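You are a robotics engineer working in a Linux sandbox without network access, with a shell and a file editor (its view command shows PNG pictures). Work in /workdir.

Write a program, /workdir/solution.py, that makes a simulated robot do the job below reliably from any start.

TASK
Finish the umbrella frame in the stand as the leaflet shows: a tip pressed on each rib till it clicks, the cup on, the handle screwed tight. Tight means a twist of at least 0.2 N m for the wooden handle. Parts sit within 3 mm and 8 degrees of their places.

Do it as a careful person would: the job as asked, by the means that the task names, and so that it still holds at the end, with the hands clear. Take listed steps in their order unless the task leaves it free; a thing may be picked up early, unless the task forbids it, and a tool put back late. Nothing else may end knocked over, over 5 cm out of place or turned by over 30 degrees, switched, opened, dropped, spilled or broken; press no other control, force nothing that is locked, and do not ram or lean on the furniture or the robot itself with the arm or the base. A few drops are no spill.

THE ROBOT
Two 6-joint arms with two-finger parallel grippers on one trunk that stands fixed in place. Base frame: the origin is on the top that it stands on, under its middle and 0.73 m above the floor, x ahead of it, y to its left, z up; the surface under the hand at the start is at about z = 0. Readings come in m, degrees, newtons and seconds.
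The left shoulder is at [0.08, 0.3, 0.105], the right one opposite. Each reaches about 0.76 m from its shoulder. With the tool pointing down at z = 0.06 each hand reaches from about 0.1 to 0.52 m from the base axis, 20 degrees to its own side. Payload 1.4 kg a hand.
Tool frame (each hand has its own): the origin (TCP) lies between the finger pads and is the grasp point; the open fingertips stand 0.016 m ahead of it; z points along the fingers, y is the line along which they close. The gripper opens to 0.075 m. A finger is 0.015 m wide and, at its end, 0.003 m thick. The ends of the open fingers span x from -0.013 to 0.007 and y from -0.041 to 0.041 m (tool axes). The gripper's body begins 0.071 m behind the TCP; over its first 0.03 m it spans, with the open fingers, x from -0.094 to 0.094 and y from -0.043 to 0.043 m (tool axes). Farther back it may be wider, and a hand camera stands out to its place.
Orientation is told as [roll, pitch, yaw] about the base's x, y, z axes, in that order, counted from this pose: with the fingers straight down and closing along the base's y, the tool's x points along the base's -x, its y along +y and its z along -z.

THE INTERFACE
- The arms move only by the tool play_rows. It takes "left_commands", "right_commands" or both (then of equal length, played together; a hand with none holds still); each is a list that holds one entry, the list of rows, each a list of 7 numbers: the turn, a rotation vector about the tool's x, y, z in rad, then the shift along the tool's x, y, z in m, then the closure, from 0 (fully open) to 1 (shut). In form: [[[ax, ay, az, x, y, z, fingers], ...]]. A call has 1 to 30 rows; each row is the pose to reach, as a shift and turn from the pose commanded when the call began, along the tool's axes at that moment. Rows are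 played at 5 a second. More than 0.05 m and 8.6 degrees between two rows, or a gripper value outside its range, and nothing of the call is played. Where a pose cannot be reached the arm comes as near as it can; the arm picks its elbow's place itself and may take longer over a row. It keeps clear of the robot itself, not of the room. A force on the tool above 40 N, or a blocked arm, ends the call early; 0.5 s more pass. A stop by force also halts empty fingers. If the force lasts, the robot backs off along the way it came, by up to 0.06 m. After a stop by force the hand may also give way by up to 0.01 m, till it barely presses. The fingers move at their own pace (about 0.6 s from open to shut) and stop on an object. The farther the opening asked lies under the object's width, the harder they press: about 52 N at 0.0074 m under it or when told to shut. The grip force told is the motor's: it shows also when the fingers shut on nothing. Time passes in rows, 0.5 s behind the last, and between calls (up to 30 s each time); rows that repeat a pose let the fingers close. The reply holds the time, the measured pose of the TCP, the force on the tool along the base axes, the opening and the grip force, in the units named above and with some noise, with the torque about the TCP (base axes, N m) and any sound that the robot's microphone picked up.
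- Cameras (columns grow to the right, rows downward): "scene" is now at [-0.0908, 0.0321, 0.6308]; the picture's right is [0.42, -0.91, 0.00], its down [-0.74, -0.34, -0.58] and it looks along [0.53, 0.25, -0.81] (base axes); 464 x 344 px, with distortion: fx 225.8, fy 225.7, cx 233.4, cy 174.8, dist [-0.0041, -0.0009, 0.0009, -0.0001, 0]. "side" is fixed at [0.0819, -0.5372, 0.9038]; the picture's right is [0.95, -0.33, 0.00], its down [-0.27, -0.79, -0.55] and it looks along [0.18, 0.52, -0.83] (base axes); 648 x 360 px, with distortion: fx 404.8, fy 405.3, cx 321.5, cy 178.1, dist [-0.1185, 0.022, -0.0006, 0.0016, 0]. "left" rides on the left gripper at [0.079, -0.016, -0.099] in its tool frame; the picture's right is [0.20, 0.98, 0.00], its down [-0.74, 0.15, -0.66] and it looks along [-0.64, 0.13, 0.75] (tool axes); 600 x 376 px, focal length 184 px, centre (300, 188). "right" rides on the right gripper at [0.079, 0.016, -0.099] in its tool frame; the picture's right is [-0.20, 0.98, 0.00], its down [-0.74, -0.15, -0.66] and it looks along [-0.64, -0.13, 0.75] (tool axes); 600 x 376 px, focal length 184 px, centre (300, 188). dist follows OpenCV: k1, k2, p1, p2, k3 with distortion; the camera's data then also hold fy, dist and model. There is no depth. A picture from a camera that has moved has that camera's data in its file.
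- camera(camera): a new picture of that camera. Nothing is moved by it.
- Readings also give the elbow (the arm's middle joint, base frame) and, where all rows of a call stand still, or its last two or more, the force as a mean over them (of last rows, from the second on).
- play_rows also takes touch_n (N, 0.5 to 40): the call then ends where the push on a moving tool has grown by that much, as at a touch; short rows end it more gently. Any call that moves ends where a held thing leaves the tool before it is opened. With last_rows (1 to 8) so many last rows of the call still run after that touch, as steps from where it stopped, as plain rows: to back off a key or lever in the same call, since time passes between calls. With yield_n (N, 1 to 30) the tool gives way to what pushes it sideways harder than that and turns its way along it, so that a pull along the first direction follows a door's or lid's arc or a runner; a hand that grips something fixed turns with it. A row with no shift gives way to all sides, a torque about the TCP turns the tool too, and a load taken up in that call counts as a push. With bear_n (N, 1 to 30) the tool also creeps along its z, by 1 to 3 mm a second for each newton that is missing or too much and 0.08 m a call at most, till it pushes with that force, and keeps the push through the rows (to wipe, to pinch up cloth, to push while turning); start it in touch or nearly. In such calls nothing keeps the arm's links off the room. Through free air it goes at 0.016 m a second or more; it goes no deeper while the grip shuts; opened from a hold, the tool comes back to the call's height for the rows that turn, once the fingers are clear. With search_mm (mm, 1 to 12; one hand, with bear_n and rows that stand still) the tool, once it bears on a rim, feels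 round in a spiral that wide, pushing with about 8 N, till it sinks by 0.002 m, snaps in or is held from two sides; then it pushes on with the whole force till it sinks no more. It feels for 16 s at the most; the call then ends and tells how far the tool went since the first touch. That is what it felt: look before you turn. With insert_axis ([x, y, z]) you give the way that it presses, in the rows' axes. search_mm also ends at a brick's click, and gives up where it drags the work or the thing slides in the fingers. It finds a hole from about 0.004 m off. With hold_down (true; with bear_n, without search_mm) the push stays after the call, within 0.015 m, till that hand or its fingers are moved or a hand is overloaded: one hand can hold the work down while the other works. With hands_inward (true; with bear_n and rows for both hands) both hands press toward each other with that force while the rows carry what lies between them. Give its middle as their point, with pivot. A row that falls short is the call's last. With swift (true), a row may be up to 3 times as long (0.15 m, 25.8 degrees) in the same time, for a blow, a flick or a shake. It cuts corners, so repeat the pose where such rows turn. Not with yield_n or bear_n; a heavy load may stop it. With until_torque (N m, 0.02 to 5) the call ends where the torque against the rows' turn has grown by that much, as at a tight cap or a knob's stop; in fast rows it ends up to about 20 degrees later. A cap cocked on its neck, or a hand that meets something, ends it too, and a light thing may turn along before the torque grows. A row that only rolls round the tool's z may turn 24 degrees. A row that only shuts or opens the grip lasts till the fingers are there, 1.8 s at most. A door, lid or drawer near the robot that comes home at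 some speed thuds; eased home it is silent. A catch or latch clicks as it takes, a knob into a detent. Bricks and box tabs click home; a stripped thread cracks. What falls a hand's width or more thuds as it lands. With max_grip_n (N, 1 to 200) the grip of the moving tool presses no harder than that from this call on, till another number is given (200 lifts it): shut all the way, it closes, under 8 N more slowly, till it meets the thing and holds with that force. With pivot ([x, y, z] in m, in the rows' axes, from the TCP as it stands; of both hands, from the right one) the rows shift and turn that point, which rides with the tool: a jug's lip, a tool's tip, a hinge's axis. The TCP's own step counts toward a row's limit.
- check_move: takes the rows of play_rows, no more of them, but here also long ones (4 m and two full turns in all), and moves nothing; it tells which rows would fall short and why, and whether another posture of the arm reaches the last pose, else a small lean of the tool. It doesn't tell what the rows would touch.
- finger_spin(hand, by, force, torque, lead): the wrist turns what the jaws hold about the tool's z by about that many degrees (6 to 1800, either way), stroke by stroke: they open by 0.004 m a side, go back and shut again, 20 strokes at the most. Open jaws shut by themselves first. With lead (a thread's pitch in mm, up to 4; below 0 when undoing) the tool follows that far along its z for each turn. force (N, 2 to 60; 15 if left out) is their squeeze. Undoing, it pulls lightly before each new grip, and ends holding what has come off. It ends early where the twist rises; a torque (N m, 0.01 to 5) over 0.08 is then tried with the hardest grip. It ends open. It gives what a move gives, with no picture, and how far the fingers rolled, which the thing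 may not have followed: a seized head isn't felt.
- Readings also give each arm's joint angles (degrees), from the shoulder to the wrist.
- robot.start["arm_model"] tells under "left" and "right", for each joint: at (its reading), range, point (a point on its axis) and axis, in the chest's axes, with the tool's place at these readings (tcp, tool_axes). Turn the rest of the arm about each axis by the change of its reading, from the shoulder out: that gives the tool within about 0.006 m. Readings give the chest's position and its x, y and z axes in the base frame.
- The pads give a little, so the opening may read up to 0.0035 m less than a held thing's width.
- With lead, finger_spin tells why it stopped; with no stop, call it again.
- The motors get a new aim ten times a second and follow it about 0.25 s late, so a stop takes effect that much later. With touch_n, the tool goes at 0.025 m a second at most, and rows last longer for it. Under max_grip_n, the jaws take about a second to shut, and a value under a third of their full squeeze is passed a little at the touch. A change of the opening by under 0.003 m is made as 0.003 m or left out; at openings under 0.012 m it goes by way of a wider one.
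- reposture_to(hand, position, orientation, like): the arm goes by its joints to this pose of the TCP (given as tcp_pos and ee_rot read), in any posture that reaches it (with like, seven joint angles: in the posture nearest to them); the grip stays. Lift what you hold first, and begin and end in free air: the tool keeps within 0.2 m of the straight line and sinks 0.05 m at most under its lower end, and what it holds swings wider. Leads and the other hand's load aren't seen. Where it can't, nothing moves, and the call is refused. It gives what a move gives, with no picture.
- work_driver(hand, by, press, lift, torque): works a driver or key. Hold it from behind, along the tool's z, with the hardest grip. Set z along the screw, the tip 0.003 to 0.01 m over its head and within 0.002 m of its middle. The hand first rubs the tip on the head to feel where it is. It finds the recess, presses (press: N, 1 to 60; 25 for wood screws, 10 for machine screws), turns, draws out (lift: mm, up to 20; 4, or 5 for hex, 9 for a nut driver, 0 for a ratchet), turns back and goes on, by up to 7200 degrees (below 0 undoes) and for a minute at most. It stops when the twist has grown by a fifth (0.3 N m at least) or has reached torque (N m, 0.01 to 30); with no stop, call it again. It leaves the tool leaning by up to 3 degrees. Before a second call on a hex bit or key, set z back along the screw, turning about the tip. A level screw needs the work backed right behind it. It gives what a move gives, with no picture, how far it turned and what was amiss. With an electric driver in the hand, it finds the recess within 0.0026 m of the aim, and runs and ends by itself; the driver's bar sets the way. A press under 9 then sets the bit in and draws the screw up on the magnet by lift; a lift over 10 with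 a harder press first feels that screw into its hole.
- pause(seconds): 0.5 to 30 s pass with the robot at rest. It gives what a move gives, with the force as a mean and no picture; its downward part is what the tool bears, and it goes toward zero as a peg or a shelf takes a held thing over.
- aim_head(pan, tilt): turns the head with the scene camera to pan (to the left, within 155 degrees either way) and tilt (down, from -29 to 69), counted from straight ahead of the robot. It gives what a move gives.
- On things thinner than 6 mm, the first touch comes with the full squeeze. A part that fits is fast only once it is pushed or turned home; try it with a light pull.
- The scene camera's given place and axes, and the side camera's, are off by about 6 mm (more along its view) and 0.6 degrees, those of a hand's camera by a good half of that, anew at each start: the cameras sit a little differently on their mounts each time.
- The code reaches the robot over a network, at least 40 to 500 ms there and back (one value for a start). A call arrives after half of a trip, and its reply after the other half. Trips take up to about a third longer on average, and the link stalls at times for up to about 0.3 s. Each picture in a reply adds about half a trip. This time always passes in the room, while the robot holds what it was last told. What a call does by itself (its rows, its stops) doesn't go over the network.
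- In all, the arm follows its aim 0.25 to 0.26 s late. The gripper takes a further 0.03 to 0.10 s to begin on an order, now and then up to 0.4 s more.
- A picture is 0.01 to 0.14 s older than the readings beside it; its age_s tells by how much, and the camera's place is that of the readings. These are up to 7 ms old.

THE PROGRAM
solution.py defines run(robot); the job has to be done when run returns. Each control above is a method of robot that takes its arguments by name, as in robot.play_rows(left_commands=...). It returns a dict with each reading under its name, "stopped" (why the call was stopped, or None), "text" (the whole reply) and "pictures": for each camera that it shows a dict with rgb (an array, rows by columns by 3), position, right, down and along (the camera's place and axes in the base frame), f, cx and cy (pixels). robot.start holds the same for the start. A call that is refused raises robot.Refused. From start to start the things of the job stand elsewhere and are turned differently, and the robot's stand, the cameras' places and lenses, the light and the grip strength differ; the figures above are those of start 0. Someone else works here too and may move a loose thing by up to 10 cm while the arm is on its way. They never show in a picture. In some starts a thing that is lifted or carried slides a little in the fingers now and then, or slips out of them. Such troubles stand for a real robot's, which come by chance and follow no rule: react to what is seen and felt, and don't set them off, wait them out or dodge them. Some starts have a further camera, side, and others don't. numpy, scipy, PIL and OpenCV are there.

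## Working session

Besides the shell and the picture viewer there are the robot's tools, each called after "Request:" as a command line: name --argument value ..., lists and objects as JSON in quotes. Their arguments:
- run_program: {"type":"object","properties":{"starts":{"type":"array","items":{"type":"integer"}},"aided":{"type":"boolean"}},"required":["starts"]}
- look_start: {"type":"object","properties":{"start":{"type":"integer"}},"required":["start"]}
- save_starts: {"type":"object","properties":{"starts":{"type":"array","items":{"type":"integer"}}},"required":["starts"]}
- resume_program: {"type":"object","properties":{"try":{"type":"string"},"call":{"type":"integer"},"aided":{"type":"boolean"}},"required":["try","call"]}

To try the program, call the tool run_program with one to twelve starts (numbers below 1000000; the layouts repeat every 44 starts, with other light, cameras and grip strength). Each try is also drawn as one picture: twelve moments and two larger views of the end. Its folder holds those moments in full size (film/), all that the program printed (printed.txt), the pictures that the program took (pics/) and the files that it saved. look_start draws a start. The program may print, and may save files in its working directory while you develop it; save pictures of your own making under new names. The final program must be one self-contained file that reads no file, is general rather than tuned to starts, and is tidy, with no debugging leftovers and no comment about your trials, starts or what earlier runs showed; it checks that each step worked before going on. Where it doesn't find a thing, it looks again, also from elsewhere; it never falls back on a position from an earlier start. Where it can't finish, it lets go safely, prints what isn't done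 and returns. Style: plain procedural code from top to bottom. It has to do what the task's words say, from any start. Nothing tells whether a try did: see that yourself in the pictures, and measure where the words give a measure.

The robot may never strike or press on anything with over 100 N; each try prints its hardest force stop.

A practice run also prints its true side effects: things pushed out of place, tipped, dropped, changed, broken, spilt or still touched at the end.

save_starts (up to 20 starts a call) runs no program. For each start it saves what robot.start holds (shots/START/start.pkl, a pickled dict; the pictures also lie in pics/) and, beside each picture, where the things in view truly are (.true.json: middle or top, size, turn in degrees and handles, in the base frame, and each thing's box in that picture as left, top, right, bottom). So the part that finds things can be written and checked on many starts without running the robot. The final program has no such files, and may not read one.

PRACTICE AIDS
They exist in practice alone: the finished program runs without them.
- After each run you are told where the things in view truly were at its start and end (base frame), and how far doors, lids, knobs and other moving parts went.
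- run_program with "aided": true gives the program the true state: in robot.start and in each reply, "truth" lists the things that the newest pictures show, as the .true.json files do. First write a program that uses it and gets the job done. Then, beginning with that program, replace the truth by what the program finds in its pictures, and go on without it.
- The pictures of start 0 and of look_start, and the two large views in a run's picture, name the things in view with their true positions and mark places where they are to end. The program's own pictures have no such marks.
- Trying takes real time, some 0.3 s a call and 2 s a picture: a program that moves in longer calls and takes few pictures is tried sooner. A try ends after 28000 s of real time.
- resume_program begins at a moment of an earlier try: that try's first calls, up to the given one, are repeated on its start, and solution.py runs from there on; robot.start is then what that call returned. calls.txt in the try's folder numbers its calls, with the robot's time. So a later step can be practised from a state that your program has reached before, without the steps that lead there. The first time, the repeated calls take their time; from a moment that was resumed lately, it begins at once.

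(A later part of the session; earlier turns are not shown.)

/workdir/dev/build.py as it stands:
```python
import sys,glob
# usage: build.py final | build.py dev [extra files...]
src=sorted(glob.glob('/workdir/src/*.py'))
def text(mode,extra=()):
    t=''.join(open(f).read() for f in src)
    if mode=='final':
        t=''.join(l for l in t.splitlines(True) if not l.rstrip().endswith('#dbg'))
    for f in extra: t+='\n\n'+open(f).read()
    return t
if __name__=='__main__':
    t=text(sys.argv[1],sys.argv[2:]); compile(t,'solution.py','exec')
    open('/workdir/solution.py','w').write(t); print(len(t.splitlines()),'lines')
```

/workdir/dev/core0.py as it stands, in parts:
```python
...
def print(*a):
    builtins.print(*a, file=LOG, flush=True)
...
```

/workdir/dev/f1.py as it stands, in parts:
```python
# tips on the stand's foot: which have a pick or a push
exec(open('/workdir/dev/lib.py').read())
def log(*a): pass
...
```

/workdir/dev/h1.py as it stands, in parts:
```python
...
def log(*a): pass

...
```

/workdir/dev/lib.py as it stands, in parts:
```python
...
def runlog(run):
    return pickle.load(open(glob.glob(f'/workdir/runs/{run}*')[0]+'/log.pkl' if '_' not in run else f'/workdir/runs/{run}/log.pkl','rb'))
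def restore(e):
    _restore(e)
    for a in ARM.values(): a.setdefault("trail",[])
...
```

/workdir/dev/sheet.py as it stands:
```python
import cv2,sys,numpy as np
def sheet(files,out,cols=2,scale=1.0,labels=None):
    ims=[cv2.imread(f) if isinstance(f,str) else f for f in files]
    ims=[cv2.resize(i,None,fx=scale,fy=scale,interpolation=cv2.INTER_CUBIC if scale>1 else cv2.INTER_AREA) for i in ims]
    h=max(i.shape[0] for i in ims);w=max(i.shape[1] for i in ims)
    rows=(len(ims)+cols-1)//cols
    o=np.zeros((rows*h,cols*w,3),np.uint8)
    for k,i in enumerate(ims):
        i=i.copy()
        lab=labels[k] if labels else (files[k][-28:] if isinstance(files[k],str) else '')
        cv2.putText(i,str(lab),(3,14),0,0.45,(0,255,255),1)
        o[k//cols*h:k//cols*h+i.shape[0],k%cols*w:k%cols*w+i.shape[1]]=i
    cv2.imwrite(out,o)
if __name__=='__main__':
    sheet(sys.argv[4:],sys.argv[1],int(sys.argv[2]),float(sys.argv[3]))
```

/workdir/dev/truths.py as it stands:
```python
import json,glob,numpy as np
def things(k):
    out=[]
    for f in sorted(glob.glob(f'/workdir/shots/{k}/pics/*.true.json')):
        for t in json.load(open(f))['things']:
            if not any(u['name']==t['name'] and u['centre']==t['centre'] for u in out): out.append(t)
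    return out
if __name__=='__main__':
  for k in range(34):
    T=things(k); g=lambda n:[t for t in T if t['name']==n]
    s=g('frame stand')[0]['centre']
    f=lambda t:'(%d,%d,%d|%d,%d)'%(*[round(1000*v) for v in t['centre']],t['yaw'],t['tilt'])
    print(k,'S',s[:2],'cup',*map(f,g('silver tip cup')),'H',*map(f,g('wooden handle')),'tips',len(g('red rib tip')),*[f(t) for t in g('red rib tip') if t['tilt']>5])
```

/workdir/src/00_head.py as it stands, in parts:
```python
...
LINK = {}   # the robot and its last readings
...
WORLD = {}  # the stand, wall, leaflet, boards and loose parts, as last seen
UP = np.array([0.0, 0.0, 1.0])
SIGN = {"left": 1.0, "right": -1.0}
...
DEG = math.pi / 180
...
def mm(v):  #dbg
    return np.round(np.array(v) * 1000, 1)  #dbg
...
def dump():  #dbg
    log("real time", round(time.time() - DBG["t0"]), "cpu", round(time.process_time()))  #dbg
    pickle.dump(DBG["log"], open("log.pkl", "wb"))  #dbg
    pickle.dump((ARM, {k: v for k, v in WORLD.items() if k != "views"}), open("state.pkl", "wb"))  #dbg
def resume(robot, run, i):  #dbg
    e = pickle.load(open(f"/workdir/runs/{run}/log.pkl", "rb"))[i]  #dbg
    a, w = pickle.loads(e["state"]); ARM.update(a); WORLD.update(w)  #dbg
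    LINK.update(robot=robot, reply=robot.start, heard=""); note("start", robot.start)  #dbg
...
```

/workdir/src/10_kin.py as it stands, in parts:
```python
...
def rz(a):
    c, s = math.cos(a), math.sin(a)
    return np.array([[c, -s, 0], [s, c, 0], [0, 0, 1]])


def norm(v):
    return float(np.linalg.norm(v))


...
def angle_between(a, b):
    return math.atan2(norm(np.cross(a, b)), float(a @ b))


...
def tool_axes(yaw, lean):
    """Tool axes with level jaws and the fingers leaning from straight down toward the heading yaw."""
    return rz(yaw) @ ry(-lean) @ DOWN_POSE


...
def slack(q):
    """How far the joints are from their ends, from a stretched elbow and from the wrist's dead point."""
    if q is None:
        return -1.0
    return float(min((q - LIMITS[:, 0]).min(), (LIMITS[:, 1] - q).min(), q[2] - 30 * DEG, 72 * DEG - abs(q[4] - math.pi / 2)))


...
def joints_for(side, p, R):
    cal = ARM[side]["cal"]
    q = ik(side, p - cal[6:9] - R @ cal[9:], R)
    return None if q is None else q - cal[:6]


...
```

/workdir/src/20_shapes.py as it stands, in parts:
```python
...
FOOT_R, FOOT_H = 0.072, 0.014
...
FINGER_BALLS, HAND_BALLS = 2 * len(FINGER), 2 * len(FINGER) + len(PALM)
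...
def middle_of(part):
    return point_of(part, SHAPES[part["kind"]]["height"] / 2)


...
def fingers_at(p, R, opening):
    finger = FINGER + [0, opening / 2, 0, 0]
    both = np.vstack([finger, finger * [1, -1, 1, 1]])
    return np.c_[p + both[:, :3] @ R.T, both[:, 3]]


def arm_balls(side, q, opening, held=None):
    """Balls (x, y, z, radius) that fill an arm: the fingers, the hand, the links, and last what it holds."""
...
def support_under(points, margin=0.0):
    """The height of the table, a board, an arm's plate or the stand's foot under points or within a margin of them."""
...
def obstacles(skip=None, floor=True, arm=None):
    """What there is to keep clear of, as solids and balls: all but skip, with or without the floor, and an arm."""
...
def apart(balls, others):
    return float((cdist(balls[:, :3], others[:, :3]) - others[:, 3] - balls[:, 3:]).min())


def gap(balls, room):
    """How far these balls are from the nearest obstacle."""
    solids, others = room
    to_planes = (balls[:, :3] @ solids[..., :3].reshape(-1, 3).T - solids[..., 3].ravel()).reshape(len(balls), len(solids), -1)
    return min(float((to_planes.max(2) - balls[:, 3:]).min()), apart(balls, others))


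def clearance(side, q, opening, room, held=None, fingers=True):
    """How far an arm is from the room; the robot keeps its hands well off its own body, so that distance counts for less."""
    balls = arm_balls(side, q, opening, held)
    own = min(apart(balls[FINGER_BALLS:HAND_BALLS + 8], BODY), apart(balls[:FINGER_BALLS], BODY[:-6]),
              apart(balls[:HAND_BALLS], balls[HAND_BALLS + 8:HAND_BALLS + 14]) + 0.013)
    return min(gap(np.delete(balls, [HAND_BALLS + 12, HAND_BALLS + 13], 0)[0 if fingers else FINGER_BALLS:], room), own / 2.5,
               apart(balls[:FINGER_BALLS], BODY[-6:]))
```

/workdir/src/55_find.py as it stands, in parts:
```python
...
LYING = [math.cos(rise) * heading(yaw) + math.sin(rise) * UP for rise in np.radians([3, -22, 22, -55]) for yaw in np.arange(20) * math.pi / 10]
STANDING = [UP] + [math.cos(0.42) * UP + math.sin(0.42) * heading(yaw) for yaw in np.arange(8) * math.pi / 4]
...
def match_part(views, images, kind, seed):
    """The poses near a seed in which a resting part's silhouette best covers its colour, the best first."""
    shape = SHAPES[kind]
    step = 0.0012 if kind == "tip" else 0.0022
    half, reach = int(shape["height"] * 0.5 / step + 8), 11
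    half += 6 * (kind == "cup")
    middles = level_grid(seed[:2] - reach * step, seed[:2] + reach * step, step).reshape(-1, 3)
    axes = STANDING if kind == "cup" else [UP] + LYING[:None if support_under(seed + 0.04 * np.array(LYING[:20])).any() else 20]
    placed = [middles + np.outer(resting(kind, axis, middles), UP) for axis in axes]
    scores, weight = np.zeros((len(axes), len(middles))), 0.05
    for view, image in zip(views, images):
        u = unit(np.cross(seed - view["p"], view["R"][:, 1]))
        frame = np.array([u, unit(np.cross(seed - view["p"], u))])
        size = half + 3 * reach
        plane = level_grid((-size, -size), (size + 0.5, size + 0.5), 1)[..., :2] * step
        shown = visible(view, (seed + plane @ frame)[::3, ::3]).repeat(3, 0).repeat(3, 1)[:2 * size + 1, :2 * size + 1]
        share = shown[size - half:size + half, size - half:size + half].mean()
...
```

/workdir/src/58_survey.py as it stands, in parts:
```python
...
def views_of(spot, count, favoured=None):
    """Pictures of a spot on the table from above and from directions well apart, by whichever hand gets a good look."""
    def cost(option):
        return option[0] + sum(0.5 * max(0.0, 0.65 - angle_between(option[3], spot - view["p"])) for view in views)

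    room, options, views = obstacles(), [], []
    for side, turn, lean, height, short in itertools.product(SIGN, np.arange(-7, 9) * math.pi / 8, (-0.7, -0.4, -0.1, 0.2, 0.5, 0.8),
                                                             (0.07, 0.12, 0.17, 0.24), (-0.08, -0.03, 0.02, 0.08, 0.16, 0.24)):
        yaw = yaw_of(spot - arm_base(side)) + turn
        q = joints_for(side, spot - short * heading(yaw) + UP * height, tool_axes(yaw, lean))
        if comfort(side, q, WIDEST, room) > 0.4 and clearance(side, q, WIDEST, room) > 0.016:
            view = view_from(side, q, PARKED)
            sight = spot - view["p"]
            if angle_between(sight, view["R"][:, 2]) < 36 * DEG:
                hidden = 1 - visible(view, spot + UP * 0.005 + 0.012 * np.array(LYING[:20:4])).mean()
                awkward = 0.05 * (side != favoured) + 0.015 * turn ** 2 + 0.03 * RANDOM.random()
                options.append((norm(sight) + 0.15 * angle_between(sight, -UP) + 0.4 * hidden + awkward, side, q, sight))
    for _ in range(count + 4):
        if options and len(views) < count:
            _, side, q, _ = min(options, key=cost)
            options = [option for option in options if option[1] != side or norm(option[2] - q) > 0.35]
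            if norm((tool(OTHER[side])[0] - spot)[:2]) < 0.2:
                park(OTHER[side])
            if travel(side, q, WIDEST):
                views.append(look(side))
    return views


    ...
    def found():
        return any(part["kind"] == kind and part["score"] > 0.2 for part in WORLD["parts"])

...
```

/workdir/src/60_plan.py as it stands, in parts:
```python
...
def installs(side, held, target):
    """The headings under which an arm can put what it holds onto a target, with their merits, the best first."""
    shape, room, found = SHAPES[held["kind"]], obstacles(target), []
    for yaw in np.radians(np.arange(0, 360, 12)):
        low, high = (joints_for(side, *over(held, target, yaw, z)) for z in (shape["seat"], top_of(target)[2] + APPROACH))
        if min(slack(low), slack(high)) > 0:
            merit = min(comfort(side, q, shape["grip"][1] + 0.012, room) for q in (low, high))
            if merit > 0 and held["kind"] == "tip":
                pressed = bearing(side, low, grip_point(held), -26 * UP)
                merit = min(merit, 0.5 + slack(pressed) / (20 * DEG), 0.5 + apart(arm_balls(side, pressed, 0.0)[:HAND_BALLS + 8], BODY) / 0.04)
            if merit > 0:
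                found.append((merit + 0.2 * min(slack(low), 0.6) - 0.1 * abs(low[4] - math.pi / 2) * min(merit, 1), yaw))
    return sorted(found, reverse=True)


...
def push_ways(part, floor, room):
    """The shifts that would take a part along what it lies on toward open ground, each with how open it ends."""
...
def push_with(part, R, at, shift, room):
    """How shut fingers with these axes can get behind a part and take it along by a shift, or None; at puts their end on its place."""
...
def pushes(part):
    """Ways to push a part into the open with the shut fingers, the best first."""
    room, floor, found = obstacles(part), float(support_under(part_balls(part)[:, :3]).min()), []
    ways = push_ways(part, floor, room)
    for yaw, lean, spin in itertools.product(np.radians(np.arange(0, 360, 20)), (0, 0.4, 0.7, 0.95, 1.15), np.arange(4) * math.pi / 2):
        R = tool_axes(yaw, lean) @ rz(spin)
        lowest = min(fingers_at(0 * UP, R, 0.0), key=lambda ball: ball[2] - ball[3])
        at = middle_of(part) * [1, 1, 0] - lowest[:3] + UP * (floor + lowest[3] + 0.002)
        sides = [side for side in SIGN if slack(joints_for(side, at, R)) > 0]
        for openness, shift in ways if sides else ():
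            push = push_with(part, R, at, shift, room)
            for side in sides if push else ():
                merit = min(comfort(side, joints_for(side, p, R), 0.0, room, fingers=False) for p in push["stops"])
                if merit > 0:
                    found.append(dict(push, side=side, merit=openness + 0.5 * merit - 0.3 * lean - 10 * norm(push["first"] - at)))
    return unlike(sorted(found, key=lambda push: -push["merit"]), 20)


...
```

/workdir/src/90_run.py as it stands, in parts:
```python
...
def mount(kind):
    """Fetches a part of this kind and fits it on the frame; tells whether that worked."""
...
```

```bash
cd /workdir; python3 - <<'EOF'
import sys
sys.path.insert(0,'/workdir/dev'); from ed import sub, redef
sub('60_plan.py','np.radians(np.arange(0, 360, 20)), (0, 0.4, 0.7, 0.95, 1.15), np.arange(4) * math.pi / 2)','np.radians(np.arange(0, 360, 10)), (0, 0.4, 0.7, 1.0, 1.15), np.arange(4) * math.pi / 2)')
sub('60_plan.py','''                if merit > 0:
                    found.append(dict(push, side=side, merit=openness + 0.5 * merit - 0.3 * lean''','''                if merit > -0.15:
                    found.append(dict(push, side=side, merit=openness + min(0.5 * merit, 5 * merit - 1) - 0.3 * lean''')
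sub('58_survey.py','if angle_between(sight, view["R"][:, 2]) < 36 * DEG:','if angle_between(sight, view["R"][:, 2]) < 42 * DEG:')
sub('58_survey.py','options.append((norm(sight) + 0.15 * angle_between(sight, -UP) + 0.4 * hidden + awkward, side, q, sight))',
 'off_centre = 0.3 * max(0.0, angle_between(sight, view["R"][:, 2]) - 30 * DEG)\n                options.append((norm(sight) ** 2 / max(-sight[2], 0.02) + 0.4 * hidden + off_centre + awkward, side, q, sight))')
EOF
python3 dev/build.py dev; cd dev; (OMP_NUM_THREADS=1 timeout 500 python3 f1.py 1 4 > f1a.txt 2>&1 & OMP_NUM_THREADS=1 timeout 500 python3 f1.py 2 8 > f1b.txt 2>&1; wait); cat f1a.txt f1b.txt | cut -c1-150; P="PICK|===|LOST|SEARCH|SET DOWN|NOT CAUGHT|NO WAY|NUDGE|Error|REFUSED|STOP|REGRIP|STAND|PLAN" W=150 ./sm2 050 65 | tail -32; sed -n 618,645p ../runs/050_start65/calls.txt | cut -c1-100
```

```text
2314 lines
0 [0.34 0.02] r 51 a 7 picks 0  pushes 1 ('right', np.float64(-1.59), array([-3.5, 19.7,  0. ]), 57) 1 12
1 [ 0.29 -0.03] r 46 a 118 picks 0  pushes 10 ('left', np.float64(0.72), array([-30.,  52.,   0.]), 57) 1 14
2 [ 0.34 -0.03] r 24 a 91 picks 0  pushes 7 ('left', np.float64(0.23), array([-35.,   0.,   0.]), 57) 1 11
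3 [ 0.39 -0.03] r 32 a -35 picks 0  pushes 1 ('right', np.float64(-0.63), array([10. , 17.3,  0. ]), 66) 1 10
[0. 1.] 1.0
0 [0.34 0.02] r 51 a 7 picks 0  pushes 1 ('right', np.float64(-1.59), array([-3.5, 19.7,  0. ]), 57) 1 12
1 [0.34 0.02] r 57 a -112 picks 0  pushes 20 ('left', np.float64(0.95), array([ 30., -52.,   0.]), 57) 1 20
2 [ 0.34 -0.08] r 46 a 61 picks 0  pushes 13 ('left', np.float64(0.31), array([-60.,   0.,   0.]), 57) 1 14
3 [0.29 0.02] r 65 a 66 picks 0  pushes 17 ('left', np.float64(0.84), array([-20.,   0.,   0.]), 40) 1 20
4 [ 0.24 -0.08] r 43 a 4 picks 0  pushes 1 ('right', np.float64(-1.65), array([-15.3, -12.9,   0. ]), 23) 1 11
5 [0.39 0.07] r 41 a 153 picks 0  pushes 15 ('right', np.float64(1.01), array([-56.4, -20.5,   0. ]), 57) 0 10
6 [0.34 0.02] r 30 a -142 picks 0  pushes 8 ('right', np.float64(0.17), array([ -3.5, -19.7,   0. ]), 57) 1 8
7 [0.34 0.12] r 45 a 6 picks 0  pushes 1 ('right', np.float64(-2.0), array([ 3.5, 19.7,  0. ]), 57) 0 7
[0. 1.] 1.0
[606] LOST left [286.2 71. 253.6]
[606] SEARCH tip [0.2862 0.071 0.2536]
[624] PLAN tip [390. 19. 19.] yaw 162 s0.52 f0.00 err [-2.1 -6.7 -0.9] 85 None value 0.00
[632] PLAN tip [390. 27. 28.] yaw 163 tilt 0 s0.55 f0.17 err [-1.8 0.7 7.5] 85 None value 0.00
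[640] PLAN tip [388. 25. 19.] yaw -162 s0.74 f0.36 err [-3.7 -1.3 -0.9] 85 None value 0.00
[648] PLAN tip [395. 27. 28.] yaw 95 tilt 0 s0.56 f0.17 err [3. 0.9 7.5] 85 None value 0.00
[656] PLAN tip [388. 24. 19.] yaw -162 s0.95 f0.39 err [-4.2 -1.7 -0.9] 85 None value 0.00
[664] PLAN tip [397. 31. 28.] yaw 60 tilt 0 s0.58 f0.16 err [5.1 4.5 7.5] 85 None value 0.00
[672] PLAN tip [388. 24. 19.] yaw -159 s0.64 f0.33 err [-3.8 -1.7 -0.9] 85 None value 0.00
[680] PLAN tip [387. 25. 19.] yaw -163 s0.55 f0.23 err [-5. -1.3 -0.8] 85 None value 0.00
[690] PLAN tip [396. 31. 28.] yaw 124 tilt 0 s0.57 f0.17 err [4. 4.5 7.5] 85 None value 0.00
[698] PLAN tip [389. 25. 19.] yaw -161 s0.70 f0.30 err [-3.3 -1.4 -0.9] 85 None value 0.00
[706] PLAN tip [388. 25. 19.] yaw -164 s0.56 f0.25 err [-4.5 -1. -0.8] 85 None value 0.00
[716] PLAN tip [394. 26. 28.] yaw -9 tilt 0 s0.58 f0.18 err [2.2 0.1 7.5] 85 None value 0.00
[724] PLAN tip [389. 26. 19.] yaw -161 s0.77 f0.33 err [-3.4 -0.5 -0.9] 85 None value 0.00
[732] PLAN tip [387. 25. 19.] yaw -164 s0.55 f0.27 err [-5.4 -1.2 -0.8] 85 None value 0.00
[742] PLAN tip [387. 26. 19.] yaw -164 s0.54 f0.25 err [-4.9 -0.6 -0.9] 85 None value 0.00
[752] PLAN tip [394. 26. 28.] yaw -5 tilt 0 s0.57 f0.15 err [2.2 0. 7.5] 85 None value 0.00
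[760] PLAN tip [389. 25. 19.] yaw -162 s0.81 f0.36 err [-3.5 -0.9 -0.9] 85 None value 0.00
[768] PLAN tip [388. 25. 19.] yaw -164 s0.54 f0.25 err [-4.5 -1.2 -0.8] 85 None value 0.00
[778] PLAN tip [396. 28. 28.] yaw 142 tilt 0 s0.59 f0.18 err [3.5 1.6 7.5] 85 None value 0.00
[786] PLAN tip [388. 25. 19.] yaw -160 s0.62 f0.32 err [-3.8 -1.4 -0.9] 85 None value 0.00
[794] PLAN tip [395. 27. 28.] yaw 161 tilt 0 s0.58 f0.17 err [3. 0.5 7.5] 85 None value 0.00
[802] PLAN tip [388. 25. 19.] yaw -164 s0.73 f0.33 err [-4.3 -1.1 -0.9] 85 None value 0.00
[810] PLAN tip [388. 25. 19.] yaw -164 s0.55 f0.25 err [-4.3 -0.8 -0.8] 85 None value 0.00
[820] PLAN tip [387. 25. 19.] yaw -163 s0.57 f0.22 err [-4.8 -0.7 -0.9] 85 None value 0.00
[830] PLAN tip [390. 26. 19.] yaw -163 s0.58 f0.28 err [-2.1 0.2 -0.8] 85 None value 0.00
[838] PLAN tip [387. 25. 19.] yaw -158 s0.51 f0.28 err [-5. -1.2 -0.9] 85 None value 0.00
[846] PLAN tip [398. 29. 28.] yaw 119 tilt 0 s0.56 f0.18 err [5.2 3. 7.5] 85 None value 0.00
[854] PLAN tip [389. 25. 19.] yaw -163 s0.74 f0.36 err [-3.6 -1.1 -0.9] 85 None value 0.00
[862] PLAN tip [397. 32. 28.] yaw -110 tilt 0 s0.55 f0.19 err [4.7 6.1 7.5] 85 None value 0.00
[872] PLAN tip [395. 27. 28.] yaw 42 tilt 0 s0.59 f0.15 err [2.4 1. 7.5] 85 None value 0.00
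618 992.4 s check_move
619 996.4 s play_rows
620 996.5 s camera
621 996.7 s check_move
622 1000.9 s play_rows
623 1002.0 s aim_head
624 1002.1 s camera
625 1008.6 s check_move
626 1013.4 s play_rows
627 1013.5 s camera
628 1013.7 s check_move
629 1018.4 s play_rows
630 1018.6 s check_move
631 1023.4 s play_rows
632 1023.6 s camera
633 1028.0 s check_move
634 1032.4 s play_rows
635 1032.6 s check_move
636 1037.0 s play_rows
637 1037.1 s camera
638 1037.5 s check_move
639 1043.1 s play_rows
640 1043.2 s camera
641 1048.4 s check_move
642 1053.6 s play_rows
643 1053.8 s camera
644 1053.9 s check_move
645 1058.9 s play_rows
```

```bash
cd /workdir; python3 - <<'EOF'
import sys
sys.path.insert(0,'/workdir/dev'); from ed import sub, redef
sub('55_find.py','''    axes = STANDING if kind == "cup" else [UP] + LYING[:None if support_under(seed + 0.04 * np.array(LYING[:20])).any() else 20]
''','''    uneven, upright = support_under(seed + 0.04 * np.array(LYING[:20])).any(), [UP] if support_under(seed) < FOOT_H else []
    axes = STANDING if kind == "cup" else upright + LYING[:None if uneven else 20]
''')
EOF
cat > dev/y7.py <<'EOF'
def run(robot):
  try:
    resume(robot, "050_start65", 640)
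    log(mount("tip"))
  except Exception:
    import traceback; log(traceback.format_exc())
  finally:
    dump()
EOF
python3 dev/build.py dev dev/y7.py
```

```text
2325 lines
```

Request:
resume_program --try "050_start65" --call 640 --aided true

```text
start 65: the program ran to its end; ended at 2054 s after 288 calls; force stops 0; side effects: none; picture: runs/051_start65/film.png
truly, at the start (base frame, m): silver tip cup middle [0.246, -0.154, 0.015], turned -28.0 degrees; red rib tip middle [0.389, 0.22, 0.017], turned -147.0 degrees; red rib tip middle [0.463, 0.051, 0.005], turned -129.0 degrees; red rib tip middle [0.312, 0.25, 0.026], turned -90.0 degrees; red rib tip middle [0.312, 0.19, 0.026], turned -90.0 degrees; red rib tip middle [0.362, 0.25, 0.026], turned -90.0 degrees; red rib tip middle [0.362, 0.19, 0.026], turned -90.0 degrees; red rib tip middle [0.364, 0.107, 0.005], turned -137.0 degrees; wooden handle middle [0.359, -0.07, 0.015], turned 115.0 degrees; tip board middle [0.337, 0.22, 0.01], turned -90.0 degrees; tipping leaflet middle [0.555, -0.213, 0.133], turned -91.0 degrees; handle board middle [0.333, -0.169, 0.012], turned -86.0 degrees; frame stand middle [0.337, 0.02, 0.105], turned -90.0 degrees
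truly, at the end (base frame, m): silver tip cup middle [0.246, -0.154, 0.015], turned -28.0 degrees; red rib tip middle [0.337, 0.08, 0.186], turned 94.0 degrees; red rib tip middle [0.277, 0.02, 0.186], turned 110.0 degrees; red rib tip middle [0.397, 0.02, 0.186], turned -126.0 degrees; red rib tip middle [0.379, -0.022, 0.186], turned -138.0 degrees; red rib tip middle [0.337, -0.04, 0.186], turned -48.0 degrees; red rib tip middle [0.379, 0.062, 0.186], turned -126.0 degrees; red rib tip middle [0.388, 0.026, 0.02], turned -70.0 degrees; red rib tip middle [0.294, -0.022, 0.186], turned -163.0 degrees; wooden handle middle [0.359, -0.069, 0.015], turned 110.0 degrees; frame stand middle [0.337, 0.02, 0.105], turned -90.0 degrees; handle board middle [0.333, -0.169, 0.012], turned -86.0 degrees; tipping leaflet middle [0.555, -0.213, 0.133], turned -91.0 degrees; tip board middle [0.335, 0.221, 0.01], turned -90.0 degrees
```

```bash
cd /workdir/dev; P="PICK|===|LOST|SEARCH|SET DOWN|NOT CAUGHT|NO WAY|NUDGE|Error|REFUSED|STOP|REGRIP|STAND|PLAN|touch|come down|CHECK" W=170 ./sm2 051 65 | head -70
```

```text
[0] PLAN tip [390. 27. 28.] yaw 163 tilt 0 s0.55 f0.17 err [-1.8 0.7 7.5] 85 None value 0.00
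[8] PLAN tip [389. 27. 19.] yaw -163 s0.64 f0.30 err [-3.1 0.7 -0.9] 85 None value 0.00
[18] PLAN tip [392. 28. 19.] yaw -164 s0.51 f0.23 err [-0. 2.4 -0.8] 85 None value 0.00
[26] PLAN tip [388. 24. 19.] yaw -161 s0.60 f0.36 err [-4.5 -1.7 -0.9] 85 None value 0.00
[34] PLAN tip [387. 25. 19.] yaw -164 s0.53 f0.25 err [-5.4 -1.1 -0.9] 85 None value 0.00
[44] PLAN tip [390. 26. 19.] yaw -165 s0.56 f0.26 err [-2.4 0.3 -0.8] 85 None value 0.00
[54] PLAN tip [388. 27. 19.] yaw -163 s0.52 f0.29 err [-3.8 0.5 -0.8] 85 None value 0.00
[62] PLAN tip [389. 24. 19.] yaw -158 s0.45 f0.31 err [-3.3 -2.5 -0.8] 85 None value 0.00
[70] PLAN tip [387. 25. 19.] yaw -164 s0.51 f0.24 err [-5.3 -1.4 -0.8] 85 None value 0.00
[80] PLAN tip [388. 26. 19.] yaw -162 s0.52 f0.25 err [-4.5 -0.6 -0.8] 85 None value 0.00
[90] PLAN tip [388. 25. 19.] yaw -164 s0.55 f0.26 err [-4.6 -1.1 -0.8] 85 None value 0.00
[100] PLAN tip [387. 25. 19.] yaw -164 s0.55 f0.26 err [-5. -0.8 -0.8] 85 None value 0.00
[110] PLAN tip [386. 24. 19.] yaw -164 s0.48 f0.28 err [-5.9 -2.2 -0.8] 85 None value 0.00
[120] PLAN tip [390. 26. 19.] yaw -164 s0.55 f0.29 err [-2.7 0.4 -0.8] 85 None value 0.00
[129] PLAN tip [390. 23. 19.] yaw -158 s0.49 f0.31 err [-2.4 -3.4 -0.9] 85 None value 0.00
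[138] PLAN tip [388. 26. 19.] yaw -164 s0.52 f0.25 err [-4.8 -0.3 -0.8] 85 None value 0.00
[148] PLAN tip [390. 27. 19.] yaw -163 s0.56 f0.30 err [-2.6 0.7 -0.8] 85 None value 0.00
[158] PLAN tip [391. 27. 19.] yaw 13 s0.47 f0.24 err [-0.9 0.7 -0.8] 85 None value 0.00
[168] PLAN tip [389. 25. 19.] yaw -162 s0.45 f0.24 err [-3.4 -0.6 -0.8] 85 None value 0.00
[178] PLAN tip [388. 26. 19.] yaw -164 s0.55 f0.25 err [-4.6 -0.6 -0.8] 85 None value 0.00
[188] PLAN tip [387. 25. 19.] yaw -164 s0.53 f0.25 err [-4.8 -1.2 -0.8] 85 None value 0.00
[198] PLAN tip [387. 24. 19.] yaw -164 s0.52 f0.25 err [-5.7 -1.7 -0.8] 85 None value 0.00
[208] PLAN tip [389. 27. 19.] yaw -163 s0.52 f0.27 err [-2.9 1.1 -0.8] 85 None value 0.00
[218] PLAN tip [389. 26. 19.] yaw -163 s0.56 f0.28 err [-3.3 0.1 -0.8] 85 None value 0.00
[228] PLAN tip [387. 24. 19.] yaw -162 s0.42 f0.26 err [-5.1 -1.6 -0.8] 85 None value 0.00
[238] PLAN tip [387. 25. 19.] yaw -163 s0.49 f0.23 err [-5.6 -0.9 -0.9] 85 None value 0.00
[248] PLAN tip [388. 25. 19.] yaw -164 s0.54 f0.25 err [-4.4 -0.8 -0.9] 85 None value 0.00
[258] PLAN tip [387. 24. 19.] yaw -163 s0.49 f0.26 err [-5.3 -1.7 -0.8] 85 None value 0.00
[268] PLAN tip [390. 27. 19.] yaw -163 s0.52 f0.29 err [-2.3 1.3 -0.8] 85 None value 0.00
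[278] PLAN tip [388. 25. 19.] yaw -166 s0.51 f0.26 err [-4.2 -0.9 -0.7] 85 None value 0.00
```

```bash
cd /workdir; python3 dev/build.py dev; cd dev; cat > f2.py <<'EOF'
exec(open('/workdir/dev/lib.py').read())
def log(*a): pass
L=runlog('050_start65'); e=L[640]; reply=next(x for x in L[640::-1] if 'left_tcp_pos' in x); del L
restore(e); LINK['reply']=reply
for mid,yaw in (((0.388,0.025,0.0193),-161*DEG),):
    axis=LYING[0]@rz(-yaw); mid=np.array(mid)
    part=dict(kind='tip',axis=axis,base=mid-axis*0.0135,score=0.7); WORLD['parts']=[part]
    room, floor = obstacles(part), FOOT_H
    ways = push_ways(part, floor, room); res=[]
    for yaw, lean, spin in itertools.product(np.radians(np.arange(0, 360, 5)), (0.4, 0.7, 0.85,1.0, 1.15,1.3), np.arange(4) * math.pi / 2):
        R = tool_axes(yaw, lean) @ rz(spin)
        lowest = min(fingers_at(0 * UP, R, 0.0), key=lambda ball: ball[2] - ball[3])
        at = middle_of(part) * [1, 1, 0] - lowest[:3] + UP * (floor + lowest[3] + 0.002)
        sides = [side for side in SIGN if slack(joints_for(side, at, R)) > 0]
        for openness, shift in ways if sides else ():
            push = push_with(part, R, at, shift, room)
            for side in sides if push else ():
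                qs=[joints_for(side,p,R) for p in push['stops']]
                if any(q is None for q in qs) or min(map(slack,qs))<DEG: continue
                cl=[clearance(side,q,0.0,room,fingers=False) for q in qs]; k=int(np.argmin(cl))
                res.append((round(cl[k]*1000,1),side,round(yaw/DEG),lean,round(spin/DEG),mm(shift).round(),round(min(map(slack,qs))/DEG),k,qs[k]))
    print(len(ways),len(res))
    for x in sorted(res,key=lambda x:-x[0])[:8]:
        b=arm_balls(x[1],x[-1],0.0)[FINGER_BALLS:]; g=[gap(b[i:i+1],room) for i in range(len(b)-2)]; i=int(np.argmin(g))
        print('  ',x[:-1],i,mm(b[i]), mm(apart(b[i:i+1],room[1])))
EOF
OMP_NUM_THREADS=1 python3 f2.py
```

```text
2315 lines
47 419
   (2.9, 'right', 80, 1.0, 90, array([ 4., 20.,  0.]), 28, 0) 7 [387.5 -46.7  66.6  17. ] 2.9
   (2.5, 'right', 80, 1.15, 90, array([ 4., 20.,  0.]), 22, 0) 8 [388.9 -39.   87.   17. ] 2.5
   (1.1, 'right', 85, 1.0, 90, array([ 4., 20.,  0.]), 25, 0) 0 [466.1 -71.8  37.1  17. ] 85.3
   (0.8, 'right', 80, 1.15, 90, array([-4., 20.,  0.]), 22, 1) 0 [458.7 -96.7  23.1  17. ] 85.3
   (0.5, 'right', 80, 1.0, 90, array([-4., 20.,  0.]), 28, 0) 7 [386.  -43.7  66.6  17. ] 0.5
   (-1.2, 'right', 80, 1.0, 90, array([-10.,  17.,   0.]), 28, 0) 7 [384.  -44.4  66.6  17. ] -1.2
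   (-1.2, 'right', 85, 1.0, 90, array([-4., 20.,  0.]), 25, 1) 0 [468.  -88.5  37.1  17. ] 93.4
   (-2.2, 'right', 80, 1.0, 90, array([-15.,  13.,   0.]), 28, 0) 7 [382.4 -45.8  66.6  17. ] -2.2
```

```bash
cd /workdir/dev; grep -c NUDGE ../runs/051_start65/log.txt; sed -n 1,12p ../runs/051_start65/log.txt | cut -c1-200; cat > f3.py <<'EOF'
exec(open('/workdir/dev/lib.py').read())
def log(*a): pass
L=runlog('051_start65')
for i in (19,27,45):
    e=L[i]; reply=next(x for x in L[i::-1] if 'left_tcp_pos' in x)
    restore(e); LINK['reply']=reply
    print([(p['kind'],mm(middle_of(p)).round()) for p in WORLD['parts']], WORLD['stand'], WORLD['turn'])
    part=[p for p in WORLD['parts'] if p['kind']=='tip'][0]
    print(len(pushes(part)))
EOF
OMP_NUM_THREADS=1 python3 f3.py
```

```text
0
[0 1043s] PLAN tip [390.  27.  28.] yaw 163 tilt 0 score 0.55 fit 0.17 err [-1.8  0.7  7.5] 85 None value 0.00
[8 1060s]       refine tip [(0.64, 0.23), (0.64, 0.3)]
[8 1060s]       refine cup [(0.37, 0.05), (0.36, 0.08)]
[8 1060s]       refine handle [(0.74, 0.2), (0.72, 0.12)]
[8 1060s] PLAN tip [389.  27.  19.] yaw -163 tilt 87 score 0.64 fit 0.30 err [-3.1  0.7 -0.9] 85 None value 0.00
[18 1095s]       refine tip [(0.51, 0.22), (0.51, 0.23)]
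[18 1095s]       refine cup [(0.29, 0.07), (0.21, 0.1)]
[18 1095s]       refine handle [(0.64, 0.24), (0.58, 0.22)]
[18 1095s] PLAN tip [392.  28.  19.] yaw -164 tilt 87 score 0.51 fit 0.23 err [-0.   2.4 -0.8] 85 None value 0.00
[26 1126s]       refine tip [(0.6, 0.36), (0.59, 0.24)]
[26 1126s]       refine cup [(0.33, 0.16), (0.16, 0.17)]
[26 1126s]       refine handle [(0.51, 0.31), (0.39, 0.33)]
[('tip', array([392.,  28.,  19.])), ('cup', array([ 247., -153.,   15.])), ('handle', array([363., -68.,  15.]))] [0.3413 0.0201 0.    ] 0.0
0
[('tip', array([388.,  24.,  19.])), ('cup', array([ 247., -153.,   15.])), ('handle', array([363., -68.,  15.]))] [0.3413 0.0201 0.    ] 0.0
0
[('tip', array([390.,  26.,  19.])), ('cup', array([ 247., -153.,   15.])), ('handle', array([363., -68.,  15.]))] [0.3413 0.0201 0.    ] 0.0
0
```

```bash
cd /workdir; python3 dev/build.py dev; mkdir -p dev/bak/052; cp src/* dev/bak/052/; ls runs | sed 's/.*start//' | sort -n | uniq | tr '\n' ' '; df -h /workdir | tail -1
```

```text
2315 lines
0 1 2 3 4 5 6 7 8 9 10 11 12 13 14 15 16 17 18 19 20 21 22 23 24 25 26 27 28 29 30 31 32 33 45 46 47 48 49 50 51 52 53 54 55 56 57 58 59 60 61 62 63 64 65 66 67 68 69 70 71 72 73 74 75 76 89 /dev/vda        252G   20G   62G  25% /
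```

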